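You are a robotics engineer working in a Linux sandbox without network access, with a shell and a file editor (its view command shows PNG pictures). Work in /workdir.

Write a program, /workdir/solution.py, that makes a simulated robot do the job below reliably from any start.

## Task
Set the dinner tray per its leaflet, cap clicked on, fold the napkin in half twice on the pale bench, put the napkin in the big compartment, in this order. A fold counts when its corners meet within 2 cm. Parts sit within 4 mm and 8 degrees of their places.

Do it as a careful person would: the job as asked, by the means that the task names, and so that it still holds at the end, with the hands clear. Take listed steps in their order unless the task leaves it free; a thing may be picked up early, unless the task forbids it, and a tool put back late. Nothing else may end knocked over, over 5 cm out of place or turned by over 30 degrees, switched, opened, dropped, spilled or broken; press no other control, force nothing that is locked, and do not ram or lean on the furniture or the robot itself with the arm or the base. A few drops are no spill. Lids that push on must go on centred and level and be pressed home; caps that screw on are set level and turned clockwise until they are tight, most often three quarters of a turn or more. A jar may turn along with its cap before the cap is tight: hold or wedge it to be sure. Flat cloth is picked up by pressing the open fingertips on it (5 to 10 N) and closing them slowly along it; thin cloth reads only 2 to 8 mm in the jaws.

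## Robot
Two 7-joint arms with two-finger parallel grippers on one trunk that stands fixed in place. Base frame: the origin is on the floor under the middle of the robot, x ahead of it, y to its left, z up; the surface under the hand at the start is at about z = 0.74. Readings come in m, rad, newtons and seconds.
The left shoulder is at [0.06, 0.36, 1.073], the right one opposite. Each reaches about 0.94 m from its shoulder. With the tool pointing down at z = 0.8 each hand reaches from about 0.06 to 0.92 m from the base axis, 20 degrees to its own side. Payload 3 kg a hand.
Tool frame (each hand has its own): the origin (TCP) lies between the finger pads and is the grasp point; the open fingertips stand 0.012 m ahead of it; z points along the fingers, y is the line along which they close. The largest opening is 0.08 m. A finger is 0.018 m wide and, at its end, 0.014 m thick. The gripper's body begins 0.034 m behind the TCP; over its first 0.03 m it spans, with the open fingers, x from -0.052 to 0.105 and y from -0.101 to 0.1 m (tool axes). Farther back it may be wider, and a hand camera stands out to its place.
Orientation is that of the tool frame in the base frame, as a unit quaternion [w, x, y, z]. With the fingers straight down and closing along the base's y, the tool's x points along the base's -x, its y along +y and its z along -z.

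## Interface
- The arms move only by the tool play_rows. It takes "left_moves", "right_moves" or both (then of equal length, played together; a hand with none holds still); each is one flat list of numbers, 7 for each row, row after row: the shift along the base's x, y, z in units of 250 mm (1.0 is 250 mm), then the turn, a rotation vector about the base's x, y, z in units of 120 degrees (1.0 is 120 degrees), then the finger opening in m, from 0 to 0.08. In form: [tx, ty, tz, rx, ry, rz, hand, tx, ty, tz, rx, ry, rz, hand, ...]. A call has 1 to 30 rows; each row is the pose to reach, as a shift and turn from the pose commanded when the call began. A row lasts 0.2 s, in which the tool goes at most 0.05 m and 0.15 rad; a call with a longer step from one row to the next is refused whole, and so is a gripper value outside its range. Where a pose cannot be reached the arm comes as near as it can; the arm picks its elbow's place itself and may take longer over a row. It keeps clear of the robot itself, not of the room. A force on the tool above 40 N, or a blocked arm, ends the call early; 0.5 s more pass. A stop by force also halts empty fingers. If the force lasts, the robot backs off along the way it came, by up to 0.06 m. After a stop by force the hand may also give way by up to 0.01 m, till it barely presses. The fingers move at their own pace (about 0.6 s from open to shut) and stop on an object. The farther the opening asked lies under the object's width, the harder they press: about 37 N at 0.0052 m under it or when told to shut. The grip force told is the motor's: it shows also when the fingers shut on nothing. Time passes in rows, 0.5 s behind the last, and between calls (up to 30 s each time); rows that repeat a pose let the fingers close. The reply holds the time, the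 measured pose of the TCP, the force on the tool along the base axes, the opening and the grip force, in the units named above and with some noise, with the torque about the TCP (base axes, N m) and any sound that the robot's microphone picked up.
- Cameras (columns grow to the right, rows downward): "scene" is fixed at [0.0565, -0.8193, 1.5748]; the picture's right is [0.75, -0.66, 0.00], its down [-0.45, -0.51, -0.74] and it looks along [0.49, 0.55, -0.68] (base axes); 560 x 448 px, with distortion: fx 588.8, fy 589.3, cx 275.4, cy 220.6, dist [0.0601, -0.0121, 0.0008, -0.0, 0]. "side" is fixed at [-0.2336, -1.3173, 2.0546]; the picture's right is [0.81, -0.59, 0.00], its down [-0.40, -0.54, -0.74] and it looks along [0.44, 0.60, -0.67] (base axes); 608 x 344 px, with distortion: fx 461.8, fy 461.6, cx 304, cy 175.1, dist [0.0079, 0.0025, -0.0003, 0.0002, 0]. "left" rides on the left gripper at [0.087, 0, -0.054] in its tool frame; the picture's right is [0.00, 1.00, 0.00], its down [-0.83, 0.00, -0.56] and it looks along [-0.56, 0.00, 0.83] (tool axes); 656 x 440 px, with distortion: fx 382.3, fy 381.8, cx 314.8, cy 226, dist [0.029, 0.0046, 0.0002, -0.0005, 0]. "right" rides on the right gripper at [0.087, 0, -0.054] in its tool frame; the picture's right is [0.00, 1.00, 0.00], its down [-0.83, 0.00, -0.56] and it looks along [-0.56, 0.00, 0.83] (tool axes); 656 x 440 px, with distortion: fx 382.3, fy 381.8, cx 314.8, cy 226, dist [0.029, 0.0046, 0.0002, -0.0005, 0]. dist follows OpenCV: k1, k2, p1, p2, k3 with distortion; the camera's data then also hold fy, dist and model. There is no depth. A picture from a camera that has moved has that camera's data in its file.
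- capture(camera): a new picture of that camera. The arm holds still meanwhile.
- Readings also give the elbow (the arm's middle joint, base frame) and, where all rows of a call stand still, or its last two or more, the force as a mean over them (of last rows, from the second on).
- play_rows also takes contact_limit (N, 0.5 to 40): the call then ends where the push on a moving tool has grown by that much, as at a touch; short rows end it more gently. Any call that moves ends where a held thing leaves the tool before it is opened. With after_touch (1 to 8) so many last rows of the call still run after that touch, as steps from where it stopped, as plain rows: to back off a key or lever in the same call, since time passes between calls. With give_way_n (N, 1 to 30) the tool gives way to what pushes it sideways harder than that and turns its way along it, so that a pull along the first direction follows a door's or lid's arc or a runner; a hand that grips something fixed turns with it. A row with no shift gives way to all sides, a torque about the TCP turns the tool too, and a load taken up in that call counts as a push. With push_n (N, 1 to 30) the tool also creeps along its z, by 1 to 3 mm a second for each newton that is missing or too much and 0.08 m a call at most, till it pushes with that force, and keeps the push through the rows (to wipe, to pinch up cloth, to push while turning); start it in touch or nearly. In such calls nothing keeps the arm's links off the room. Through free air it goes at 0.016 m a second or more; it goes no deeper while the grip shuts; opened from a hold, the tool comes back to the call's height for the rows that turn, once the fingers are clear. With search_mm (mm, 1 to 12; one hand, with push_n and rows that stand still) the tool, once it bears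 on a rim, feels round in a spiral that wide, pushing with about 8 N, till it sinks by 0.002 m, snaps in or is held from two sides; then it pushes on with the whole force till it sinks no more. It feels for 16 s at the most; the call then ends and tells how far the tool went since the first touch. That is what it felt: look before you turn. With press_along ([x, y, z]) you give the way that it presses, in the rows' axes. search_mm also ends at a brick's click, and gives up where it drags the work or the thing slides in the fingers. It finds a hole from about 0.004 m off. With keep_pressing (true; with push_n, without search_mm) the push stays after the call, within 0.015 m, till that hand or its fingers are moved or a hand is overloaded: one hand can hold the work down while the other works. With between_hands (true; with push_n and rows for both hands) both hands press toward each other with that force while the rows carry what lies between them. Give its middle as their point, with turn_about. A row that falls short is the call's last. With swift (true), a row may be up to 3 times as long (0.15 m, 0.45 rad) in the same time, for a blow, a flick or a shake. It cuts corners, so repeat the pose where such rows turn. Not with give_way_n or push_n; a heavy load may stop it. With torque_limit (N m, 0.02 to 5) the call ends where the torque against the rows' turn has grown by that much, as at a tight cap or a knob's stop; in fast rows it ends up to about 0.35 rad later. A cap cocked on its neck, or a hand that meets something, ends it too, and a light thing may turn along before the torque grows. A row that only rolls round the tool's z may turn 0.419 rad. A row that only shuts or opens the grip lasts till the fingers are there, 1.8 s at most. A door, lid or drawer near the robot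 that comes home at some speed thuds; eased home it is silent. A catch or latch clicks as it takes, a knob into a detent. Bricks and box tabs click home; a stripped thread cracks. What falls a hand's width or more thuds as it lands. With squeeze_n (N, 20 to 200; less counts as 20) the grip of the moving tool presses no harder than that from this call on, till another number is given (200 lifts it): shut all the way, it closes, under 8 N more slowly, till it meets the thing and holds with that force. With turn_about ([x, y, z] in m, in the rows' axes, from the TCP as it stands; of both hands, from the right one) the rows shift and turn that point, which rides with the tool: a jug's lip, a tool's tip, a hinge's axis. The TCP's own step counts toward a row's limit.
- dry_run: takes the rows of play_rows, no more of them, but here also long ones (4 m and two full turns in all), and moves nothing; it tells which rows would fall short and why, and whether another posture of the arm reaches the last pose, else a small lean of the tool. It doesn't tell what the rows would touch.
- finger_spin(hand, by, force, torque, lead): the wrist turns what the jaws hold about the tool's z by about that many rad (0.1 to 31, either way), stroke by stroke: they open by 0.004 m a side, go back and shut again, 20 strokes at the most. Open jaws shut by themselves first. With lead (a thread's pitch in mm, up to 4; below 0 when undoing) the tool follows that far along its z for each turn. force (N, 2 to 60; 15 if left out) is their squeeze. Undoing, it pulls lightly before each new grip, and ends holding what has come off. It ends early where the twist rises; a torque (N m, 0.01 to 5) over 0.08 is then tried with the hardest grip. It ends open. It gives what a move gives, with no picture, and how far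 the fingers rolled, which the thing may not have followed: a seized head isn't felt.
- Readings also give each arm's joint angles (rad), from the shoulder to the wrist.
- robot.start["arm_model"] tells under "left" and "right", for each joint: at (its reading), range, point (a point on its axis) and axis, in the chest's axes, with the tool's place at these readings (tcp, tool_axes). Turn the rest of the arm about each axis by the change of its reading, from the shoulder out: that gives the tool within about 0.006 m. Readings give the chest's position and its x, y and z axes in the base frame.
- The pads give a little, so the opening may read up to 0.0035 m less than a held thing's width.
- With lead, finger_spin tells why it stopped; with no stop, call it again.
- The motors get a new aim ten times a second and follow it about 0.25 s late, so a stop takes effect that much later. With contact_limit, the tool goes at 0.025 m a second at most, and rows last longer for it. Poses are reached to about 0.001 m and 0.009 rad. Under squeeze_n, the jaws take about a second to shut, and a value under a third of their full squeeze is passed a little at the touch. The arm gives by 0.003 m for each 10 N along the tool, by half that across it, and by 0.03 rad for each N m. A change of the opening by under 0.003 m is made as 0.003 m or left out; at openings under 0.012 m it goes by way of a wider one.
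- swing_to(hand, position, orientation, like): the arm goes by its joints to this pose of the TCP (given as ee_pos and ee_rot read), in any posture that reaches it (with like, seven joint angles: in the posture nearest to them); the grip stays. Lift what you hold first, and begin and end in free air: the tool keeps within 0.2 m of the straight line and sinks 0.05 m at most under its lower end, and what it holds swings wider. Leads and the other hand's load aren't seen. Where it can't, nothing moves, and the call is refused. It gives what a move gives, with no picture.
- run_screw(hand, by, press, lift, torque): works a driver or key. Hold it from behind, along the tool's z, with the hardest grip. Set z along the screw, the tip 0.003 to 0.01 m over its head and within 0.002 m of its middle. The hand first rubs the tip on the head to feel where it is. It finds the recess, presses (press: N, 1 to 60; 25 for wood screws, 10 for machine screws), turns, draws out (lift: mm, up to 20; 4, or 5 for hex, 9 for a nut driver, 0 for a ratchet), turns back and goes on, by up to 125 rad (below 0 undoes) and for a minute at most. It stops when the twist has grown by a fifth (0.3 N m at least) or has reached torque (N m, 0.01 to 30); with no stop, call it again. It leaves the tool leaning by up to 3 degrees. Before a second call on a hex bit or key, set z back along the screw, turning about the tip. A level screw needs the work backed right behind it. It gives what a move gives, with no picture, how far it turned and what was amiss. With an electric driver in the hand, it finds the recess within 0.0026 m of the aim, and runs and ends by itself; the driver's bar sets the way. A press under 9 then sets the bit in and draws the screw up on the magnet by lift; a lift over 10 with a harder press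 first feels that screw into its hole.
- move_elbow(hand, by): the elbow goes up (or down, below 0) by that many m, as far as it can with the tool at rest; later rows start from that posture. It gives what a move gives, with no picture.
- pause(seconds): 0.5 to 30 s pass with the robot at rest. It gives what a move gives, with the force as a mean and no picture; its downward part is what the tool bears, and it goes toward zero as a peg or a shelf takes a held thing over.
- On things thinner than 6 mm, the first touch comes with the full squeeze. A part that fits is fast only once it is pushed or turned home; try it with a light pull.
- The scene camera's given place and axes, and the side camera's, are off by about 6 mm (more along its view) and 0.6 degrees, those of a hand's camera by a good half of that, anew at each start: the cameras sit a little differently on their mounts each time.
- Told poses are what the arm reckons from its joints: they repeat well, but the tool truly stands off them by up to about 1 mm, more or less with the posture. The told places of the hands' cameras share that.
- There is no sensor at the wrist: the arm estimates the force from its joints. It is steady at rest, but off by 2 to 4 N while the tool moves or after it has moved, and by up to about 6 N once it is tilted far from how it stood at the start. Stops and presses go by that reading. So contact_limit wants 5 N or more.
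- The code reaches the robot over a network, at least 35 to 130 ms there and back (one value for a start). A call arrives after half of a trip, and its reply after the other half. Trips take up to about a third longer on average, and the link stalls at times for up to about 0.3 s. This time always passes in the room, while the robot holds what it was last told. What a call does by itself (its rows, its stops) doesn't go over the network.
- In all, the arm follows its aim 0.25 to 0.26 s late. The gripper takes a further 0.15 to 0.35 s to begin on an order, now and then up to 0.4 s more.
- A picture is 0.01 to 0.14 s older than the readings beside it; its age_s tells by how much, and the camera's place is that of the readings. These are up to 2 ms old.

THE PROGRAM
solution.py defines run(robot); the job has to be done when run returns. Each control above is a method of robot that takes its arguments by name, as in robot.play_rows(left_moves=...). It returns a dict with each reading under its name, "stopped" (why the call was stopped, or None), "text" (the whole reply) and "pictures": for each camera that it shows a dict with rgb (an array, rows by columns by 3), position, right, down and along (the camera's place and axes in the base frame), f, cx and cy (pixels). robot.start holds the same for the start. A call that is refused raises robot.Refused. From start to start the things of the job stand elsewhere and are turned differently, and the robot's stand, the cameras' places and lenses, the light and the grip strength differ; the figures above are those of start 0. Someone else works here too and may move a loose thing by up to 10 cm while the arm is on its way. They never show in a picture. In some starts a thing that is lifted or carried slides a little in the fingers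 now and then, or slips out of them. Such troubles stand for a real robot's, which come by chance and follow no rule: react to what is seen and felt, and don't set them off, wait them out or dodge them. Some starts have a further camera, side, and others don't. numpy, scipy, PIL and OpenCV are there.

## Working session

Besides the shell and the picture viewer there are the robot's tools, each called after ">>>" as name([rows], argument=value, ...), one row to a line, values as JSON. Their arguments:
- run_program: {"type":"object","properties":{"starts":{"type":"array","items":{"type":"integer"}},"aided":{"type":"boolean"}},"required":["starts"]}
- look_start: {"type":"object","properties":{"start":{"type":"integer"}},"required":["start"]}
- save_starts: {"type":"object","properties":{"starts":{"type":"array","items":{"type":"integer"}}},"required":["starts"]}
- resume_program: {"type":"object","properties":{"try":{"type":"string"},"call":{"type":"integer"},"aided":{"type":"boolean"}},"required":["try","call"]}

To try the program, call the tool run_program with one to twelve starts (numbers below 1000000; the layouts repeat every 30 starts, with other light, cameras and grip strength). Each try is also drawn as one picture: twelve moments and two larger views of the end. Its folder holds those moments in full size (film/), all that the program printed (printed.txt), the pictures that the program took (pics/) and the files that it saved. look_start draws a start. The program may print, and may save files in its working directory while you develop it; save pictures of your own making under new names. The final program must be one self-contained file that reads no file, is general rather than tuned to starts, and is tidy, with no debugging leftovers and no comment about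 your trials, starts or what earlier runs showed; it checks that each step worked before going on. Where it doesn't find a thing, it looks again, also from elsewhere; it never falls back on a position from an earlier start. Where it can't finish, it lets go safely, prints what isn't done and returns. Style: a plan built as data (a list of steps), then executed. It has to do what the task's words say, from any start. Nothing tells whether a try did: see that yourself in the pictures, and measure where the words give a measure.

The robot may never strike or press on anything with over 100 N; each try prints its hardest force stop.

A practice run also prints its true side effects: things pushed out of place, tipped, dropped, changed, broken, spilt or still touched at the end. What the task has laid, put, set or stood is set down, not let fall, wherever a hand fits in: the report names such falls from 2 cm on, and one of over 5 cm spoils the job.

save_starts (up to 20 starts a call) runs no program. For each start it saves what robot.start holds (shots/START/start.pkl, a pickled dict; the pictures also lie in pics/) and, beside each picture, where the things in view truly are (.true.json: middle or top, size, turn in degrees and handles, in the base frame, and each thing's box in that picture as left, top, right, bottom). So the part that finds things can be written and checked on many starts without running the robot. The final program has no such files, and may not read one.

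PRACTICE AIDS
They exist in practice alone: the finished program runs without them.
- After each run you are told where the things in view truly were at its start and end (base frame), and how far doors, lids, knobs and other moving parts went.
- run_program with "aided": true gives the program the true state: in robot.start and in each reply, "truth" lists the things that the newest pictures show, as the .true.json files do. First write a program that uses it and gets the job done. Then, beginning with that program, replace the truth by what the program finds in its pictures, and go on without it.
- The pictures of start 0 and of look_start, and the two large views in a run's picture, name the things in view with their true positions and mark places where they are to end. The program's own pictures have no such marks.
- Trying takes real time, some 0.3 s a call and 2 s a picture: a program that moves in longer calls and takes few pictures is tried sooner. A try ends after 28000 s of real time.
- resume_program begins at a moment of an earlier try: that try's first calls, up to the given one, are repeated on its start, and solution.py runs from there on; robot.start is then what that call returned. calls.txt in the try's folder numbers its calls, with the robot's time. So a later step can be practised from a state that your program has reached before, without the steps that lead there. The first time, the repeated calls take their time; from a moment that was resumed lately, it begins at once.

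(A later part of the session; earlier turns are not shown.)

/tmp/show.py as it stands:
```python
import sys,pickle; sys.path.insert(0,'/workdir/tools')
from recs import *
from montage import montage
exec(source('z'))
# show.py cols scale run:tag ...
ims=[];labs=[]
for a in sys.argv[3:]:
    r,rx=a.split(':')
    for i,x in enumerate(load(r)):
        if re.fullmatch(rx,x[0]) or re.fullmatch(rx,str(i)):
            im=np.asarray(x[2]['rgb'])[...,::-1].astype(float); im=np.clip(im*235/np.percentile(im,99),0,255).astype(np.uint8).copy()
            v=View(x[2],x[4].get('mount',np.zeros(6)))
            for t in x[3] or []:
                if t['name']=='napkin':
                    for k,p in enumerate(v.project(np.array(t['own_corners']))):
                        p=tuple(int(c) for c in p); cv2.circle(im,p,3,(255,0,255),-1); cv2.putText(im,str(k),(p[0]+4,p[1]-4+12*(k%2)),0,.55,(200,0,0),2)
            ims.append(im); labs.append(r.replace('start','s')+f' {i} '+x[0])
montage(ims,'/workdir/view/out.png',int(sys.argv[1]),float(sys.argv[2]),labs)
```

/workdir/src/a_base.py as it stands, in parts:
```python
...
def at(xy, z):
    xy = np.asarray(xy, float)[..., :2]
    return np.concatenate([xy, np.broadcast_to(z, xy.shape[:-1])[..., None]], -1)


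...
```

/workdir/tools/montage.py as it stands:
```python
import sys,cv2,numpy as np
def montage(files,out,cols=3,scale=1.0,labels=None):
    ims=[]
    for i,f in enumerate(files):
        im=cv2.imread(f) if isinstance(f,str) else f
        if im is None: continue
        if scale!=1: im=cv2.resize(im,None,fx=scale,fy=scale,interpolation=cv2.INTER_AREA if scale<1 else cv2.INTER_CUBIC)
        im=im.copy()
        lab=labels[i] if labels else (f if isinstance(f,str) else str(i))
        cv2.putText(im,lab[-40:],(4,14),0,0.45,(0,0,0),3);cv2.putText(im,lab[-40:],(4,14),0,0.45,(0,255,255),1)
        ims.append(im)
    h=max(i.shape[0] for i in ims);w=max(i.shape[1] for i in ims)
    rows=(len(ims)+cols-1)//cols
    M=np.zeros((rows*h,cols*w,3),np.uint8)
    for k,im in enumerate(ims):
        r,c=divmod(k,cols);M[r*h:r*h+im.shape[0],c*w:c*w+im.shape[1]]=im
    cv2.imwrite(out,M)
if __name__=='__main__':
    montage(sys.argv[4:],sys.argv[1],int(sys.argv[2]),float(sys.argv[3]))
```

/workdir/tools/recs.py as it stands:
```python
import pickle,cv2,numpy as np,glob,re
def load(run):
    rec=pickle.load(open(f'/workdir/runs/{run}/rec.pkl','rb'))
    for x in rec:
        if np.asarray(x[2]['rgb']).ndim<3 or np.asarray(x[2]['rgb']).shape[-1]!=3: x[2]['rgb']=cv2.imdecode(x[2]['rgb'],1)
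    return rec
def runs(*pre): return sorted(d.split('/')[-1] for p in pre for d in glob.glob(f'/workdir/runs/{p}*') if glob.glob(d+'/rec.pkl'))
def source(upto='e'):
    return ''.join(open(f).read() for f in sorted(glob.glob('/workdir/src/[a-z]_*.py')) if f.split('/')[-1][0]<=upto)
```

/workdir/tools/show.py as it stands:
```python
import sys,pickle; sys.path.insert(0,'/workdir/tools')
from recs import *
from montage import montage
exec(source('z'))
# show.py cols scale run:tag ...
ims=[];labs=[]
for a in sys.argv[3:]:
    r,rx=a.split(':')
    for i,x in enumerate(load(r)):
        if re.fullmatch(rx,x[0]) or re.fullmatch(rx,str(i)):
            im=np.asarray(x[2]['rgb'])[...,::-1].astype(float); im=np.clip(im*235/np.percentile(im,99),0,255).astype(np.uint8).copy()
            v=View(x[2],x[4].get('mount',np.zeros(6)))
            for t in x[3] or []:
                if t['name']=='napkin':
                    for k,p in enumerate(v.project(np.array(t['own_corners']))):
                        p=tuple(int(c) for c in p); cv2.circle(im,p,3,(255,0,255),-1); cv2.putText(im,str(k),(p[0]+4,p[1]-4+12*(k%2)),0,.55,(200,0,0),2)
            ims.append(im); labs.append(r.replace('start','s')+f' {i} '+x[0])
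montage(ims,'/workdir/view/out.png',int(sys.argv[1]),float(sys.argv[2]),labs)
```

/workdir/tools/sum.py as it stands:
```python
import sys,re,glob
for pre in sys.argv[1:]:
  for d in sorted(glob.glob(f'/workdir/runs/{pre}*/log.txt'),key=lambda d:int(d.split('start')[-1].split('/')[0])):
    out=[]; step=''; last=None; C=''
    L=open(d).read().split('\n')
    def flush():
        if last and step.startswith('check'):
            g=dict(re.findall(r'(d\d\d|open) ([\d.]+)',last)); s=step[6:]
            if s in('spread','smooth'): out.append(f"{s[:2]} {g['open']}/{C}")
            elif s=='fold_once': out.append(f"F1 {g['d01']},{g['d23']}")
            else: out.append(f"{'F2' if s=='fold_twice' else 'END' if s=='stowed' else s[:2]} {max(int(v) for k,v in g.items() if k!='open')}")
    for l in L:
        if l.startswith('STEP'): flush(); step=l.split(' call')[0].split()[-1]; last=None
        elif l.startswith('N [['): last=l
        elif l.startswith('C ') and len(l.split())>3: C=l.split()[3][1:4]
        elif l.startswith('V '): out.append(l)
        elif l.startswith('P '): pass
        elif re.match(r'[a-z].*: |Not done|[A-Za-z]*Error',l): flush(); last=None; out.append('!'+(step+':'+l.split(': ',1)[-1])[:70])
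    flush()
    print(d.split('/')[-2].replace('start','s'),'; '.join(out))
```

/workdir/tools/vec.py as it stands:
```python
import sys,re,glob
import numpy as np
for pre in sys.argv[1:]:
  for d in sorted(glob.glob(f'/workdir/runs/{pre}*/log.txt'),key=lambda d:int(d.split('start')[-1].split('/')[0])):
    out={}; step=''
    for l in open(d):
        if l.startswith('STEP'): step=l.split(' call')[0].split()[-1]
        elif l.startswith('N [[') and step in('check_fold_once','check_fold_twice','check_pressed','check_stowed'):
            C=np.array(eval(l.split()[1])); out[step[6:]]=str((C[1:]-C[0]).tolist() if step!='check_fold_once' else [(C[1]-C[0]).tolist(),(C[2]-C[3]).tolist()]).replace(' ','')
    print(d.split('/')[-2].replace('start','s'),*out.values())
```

```bash
cd /workdir; python3 tools/sum.py 106; python3 tools/vec.py 106
```

```text
106_s32 sp 0.93/.87; sm 0.98/.93; F1 17,9; F2 36; pr 25; END 23
106_s40 sp 0.93/.88; sm 0.98/.94; F1 13,5; F2 23; pr 20; END 18
106_s42 sp 0.88/.82; sm 0.98/.91; F1 14,12; !fold_twice:stopped in row 2 (right hand): the force on the tool passed; F2 317; !fold_twice:a layer of the napkin stayed on the bench; F2 319; F2 36; pr 37; END 27
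106_s43 sp 0.93/.87; sm 1.0/.94; F1 9,8; !fold_twice:a layer of the napkin stayed on the bench; F2 305; F2 37; pr 45; END 44
106_s44 sp 0.91/.86; sm 0.99/.93; F1 11,6; F2 15; pr 14; END 18
106_s45 sp 0.93/.88; sm 0.98/.92; F1 9,7; F2 20; pr 19; END 19
106_s46 sp 0.94/.88; sm 0.99/.94; F1 16,9; F2 51; pr 40; END 25
106_s47 sp 0.95/.89; sm 1.0/.94; F1 12,10; F2 20; pr 20; END 14
106_s48 sp 0.95/.89; sm 0.99/.94; F1 11,7; F2 40; pr 29; END 20
106_s49 sp 0.94/.89; sm 0.99/.93; F1 11,10; F2 21; pr 20; END 13
106_s50 !spread:the left arm fell short; !check_spread:the napkin is nowhere to be seen; !check_spread:the napkin is nowhere to be seen; !spread:the napkin is nowhere to be seen; !check_spread:the napkin is nowhere to be seen; sp 0.15/.09; !check_spread:the napkin is nowhere to be seen; !check_spread:spread the napkin on the bench; smooth the napkin; fold t
106_s54 sp 0.93/.87; sm 0.98/.93; F1 7,8; !fold_twice:a layer of the napkin stayed on the bench; F2 316; !fold_twice:the left arm fell short; F2 292; F2 22; pr 22; END 23
106_s32 [[4,-15,-7],[3,-8,-1]] [[2,-11,-9],[33,3,4],[15,3,7]] [[3,-13,-5],[23,-1,4],[11,2,3]] [[4,-10,-7],[23,-3,2],[11,0,3]]
106_s40 [[7,-8,-7],[2,-5,-1]] [[4,-11,-2],[13,3,8],[-3,3,15]] [[4,-10,0],[12,4,7],[-8,3,7]] [[7,-8,-1],[7,5,7],[-7,0,6]]
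106_s42 [[2,-12,7],[8,-9,-1]] [[5,-16,0],[20,9,15],[5,20,5]] [[5,-16,0],[8,12,4],[4,21,3]] [[3,-10,0],[8,8,3],[3,17,3]]
106_s43 [[6,-7,1],[3,-7,-1]] [[5,-7,0],[36,10,3],[19,18,14]] [[5,-9,0],[44,8,4],[39,13,8]] [[6,-6,0],[43,7,4],[36,8,9]]
106_s44 [[9,-6,-3],[2,-6,-1]] [[7,-6,0],[12,2,8],[6,4,10]] [[8,-7,0],[12,1,8],[6,4,9]] [[6,-5,0],[3,-12,12],[-1,-11,14]]
106_s45 [[3,-4,-7],[2,-7,-1]] [[1,-5,-2],[0,5,5],[-9,6,11]] [[2,-6,-1],[0,5,4],[-12,6,4]] [[2,-1,-3],[-4,1,6],[-13,-2,8]]
106_s46 [[3,-16,1],[4,-8,-1]] [[1,-14,0],[44,5,20],[9,12,22]] [[2,-14,0],[30,9,18],[2,15,5]] [[4,-8,0],[19,9,10],[-1,9,6]]
106_s47 [[8,-9,3],[4,-9,-1]] [[6,-10,0],[14,3,8],[11,9,4]] [[7,-10,0],[14,3,6],[11,9,2]] [[7,-6,-1],[9,6,5],[8,8,1]]
106_s48 [[4,-10,0],[4,-6,-1]] [[4,-10,0],[33,7,22],[9,18,6]] [[6,-10,0],[9,8,7],[8,19,4]] [[5,-5,0],[10,12,9],[5,15,3]]
106_s49 [[4,-10,-1],[4,-9,-1]] [[3,-10,0],[10,3,11],[7,8,9]] [[4,-10,0],[11,5,7],[7,9,6]] [[5,-4,-1],[7,5,8],[2,7,6]]
106_s50
106_s54 [[2,-7,0],[3,-7,-1]] [[1,-6,0],[6,7,12],[6,15,6]] [[2,-7,0],[4,8,7],[5,15,3]] [[5,-1,0],[-14,0,6],[-17,0,5]]
```

```bash
cd /workdir && cat > tools/at.py <<'E'
import sys,re
# at.py run step  -> "run:index" of the last look during the last STEP with that function name
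out=[]
for r in sys.argv[2:]:
    step='';idx=None
    for l in open(f'/workdir/runs/{r}/log.txt'):
        if l.startswith('STEP'): step=l.split(' call')[0].split()[-1]
        elif l.startswith('LOOK') and step==sys.argv[1]: idx=l.split()[1]
    if idx: out.append(f'{r}:{idx}')
print(*out)
E
R=$(for s in 32 43 46 48 42 40 44 45; do echo 106_start$s; done); python3 tools/zoom.py 8 105 0.95 m $(python3 tools/at.py check_fold_twice $R) $(python3 tools/at.py check_pressed $R)
```

```text
(no output)
```

View /workdir/view/out.png

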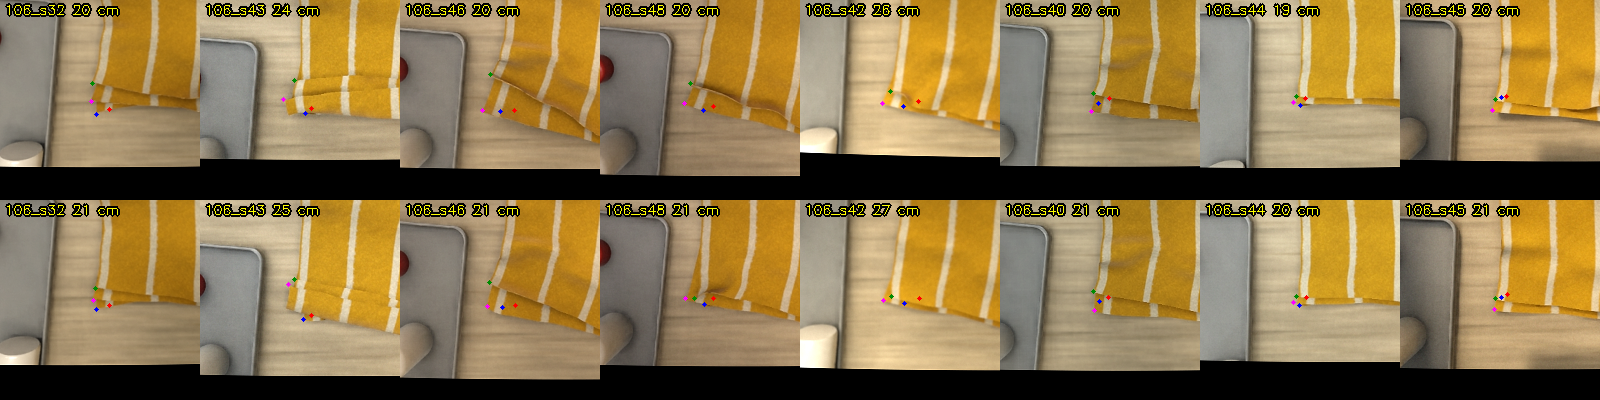

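```bash
cd /workdir && ls runs/094_start9; for s in 32 40 42 43 44 45 46 47 48 49 54; do echo -n "s$s "; grep -E "^P " runs/106_start$s/log.txt | sed "s/[]['(),]//g; s/left/L/; s/right/R/; s/^P//" | tr '\n' '|'; awk '/STEP.*check_smooth/,/STEP.*fold_once/' runs/106_start$s/log.txt | grep "^N" | tail -1 | cut -d' ' -f2; done; R=$(for s in 44 54 46 47; do echo 106_start$s; done); python3 tools/show.py 4 0.5 $(python3 tools/at.py check_pressed $R) $(python3 tools/at.py check_stowed $R)
```

```text
calls.txt
film
film.png
log.txt
pics
printed.txt
rec.pkl
solution.py
states.pkl
s32  R 0.0022 24.8| L 0.0022 25.1| L 0.0022 24.9 R 0.0022 24.9| L 0.0058 6.6 R 0.0046 5.8| R 0.0029 25.3|[[321,-57,741],[310,-370,742],[631,-362,741],[614,-45,741]]
s40  R 0.002 21.0| L 0.002 20.8| L 0.002 20.9 R 0.002 20.7| L 0.004 12.5 R 0.0053 2.4| R 0.0033 20.8|[[329,-55,749],[324,-371,741],[644,-361,741],[626,-43,741]]
s42  R 0.0024 7.6| L 0.0019 31.4| L 0.0019 37.3 R 0.0019 33.1| L 0.009 35.7 R 0.0066 3.8| L 0.007 10.5 R 0.0061 6.1| R 0.0032 37.2|[[317,-68,741],[295,-376,741],[613,-385,741],[607,-66,741]]
s43  R 0.0021 34.9| L 0.0021 34.8| L 0.0018 34.2 R 0.0021 34.4| L 0.0112 33.2 R 0.0052 5.2| L 0.0023 34.6 R 0.0029 34.4| R 0.0057 3.5|[[319,-67,743],[327,-374,741],[647,-373,741],[637,-55,741]]
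s44  R 0.0019 45.2| L 0.0019 44.7| L 0.0019 45.0 R 0.0019 44.9| L 0.0032 45.3 R 0.0048 9.1| R 0.0067 6.5|[[310,-69,741],[295,-367,743],[610,-397,741],[627,-78,741]]
s45  R 0.0019 38.1| L 0.0022 38.2| L 0.0019 37.9 R 0.0019 38.0| L 0.0031 38.0 R 0.0043 7.1| R 0.0028 38.0|[[328,-62,741],[332,-375,741],[650,-348,741],[616,-31,741]]
s46  R 0.0019 37.9| L 0.0022 38.0| L 0.0019 37.9 R 0.0019 38.1| L 0.0062 11.2 R 0.0086 34.4| R 0.0032 36.6|[[318,-56,741],[333,-374,741],[653,-358,741],[628,-40,741]]
s47  R 0.0021 36.0| L 0.0021 35.8| L 0.0021 35.9 R 0.0021 35.6| L 0.0036 36.5 R 0.0029 36.2| R 0.0048 23.6|[[287,-57,740],[309,-375,741],[628,-354,741],[601,-38,741]]
s48  R 0.002 34.9| L 0.002 34.6| L 0.002 34.6 R 0.002 34.7| L 0.0061 11.9 R 0.0082 34.1| R 0.0031 34.8|[[314,-57,741],[326,-374,741],[646,-363,741],[625,-45,741]]
s49  R 0.002 22.9| L 0.002 22.8| L 0.002 21.0 R 0.002 23.1| L 0.0065 7.2 R 0.0055 3.3| R 0.0035 23.2|[[328,-62,741],[330,-374,741],[650,-356,741],[622,-37,741]]
s54  R 0.002 43.7| L 0.0022 44.2| L 0.002 43.8 R 0.002 44.0| L 0.0102 43.9 R 0.0029 44.0| L 0.0097 43.2 R 0.0027 43.5| L 0.0064 13.6 R 0.0022 43.5| R 0.0031 19.7|[[333,-65,741],[322,-377,742],[642,-367,741],[623,-48,741]]
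```

View /workdir/view/out.png

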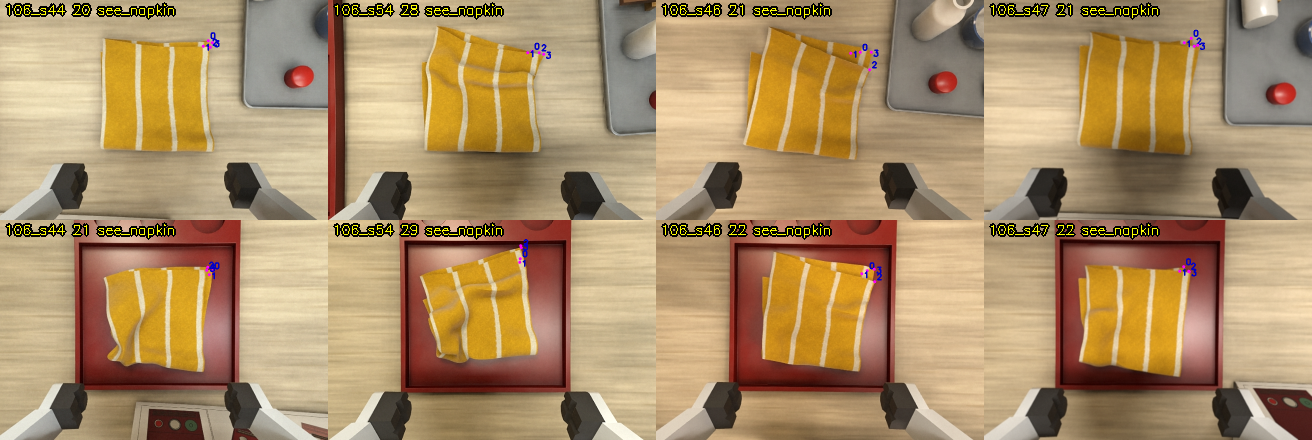

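```bash
cd /workdir && python3 tools/zoom.py 3 55 4 2 106_start43:24 106_start43:25 104_start23:8; grep -n -A12 "end, job.napkin = free" runs/094_start9/solution.py
```

```text
1489:    end, job.napkin = free + (0.02, -beside), free + (0.08, -0.08)
1490-
1491-    def over(ahead, z, gap=None):
1492-        return held(end + (ahead, 0), z, gap)
1493-
1494-    arms.go(over(0.053, 0.795), over(0.038, 0.775), speed=0.06)
1495-    arms.go(*[over(0.038, 0.775, 0.05)] * 4)
1496-    arms.go(over(0.058, 0.795), over(0.062, 0.795, 0.0), over(0.062, 0.775), over(0.062, 0.751), over(0.014, 0.751),
1497-            over(0.014, 0.745), over(0.014, 0.745), speed=0.06)
1498-    arms.go(over(0.014, 0.83, 0.05), speed=0.1)
1499-
1500-
1501-def check_fold_twice(job, result):
```

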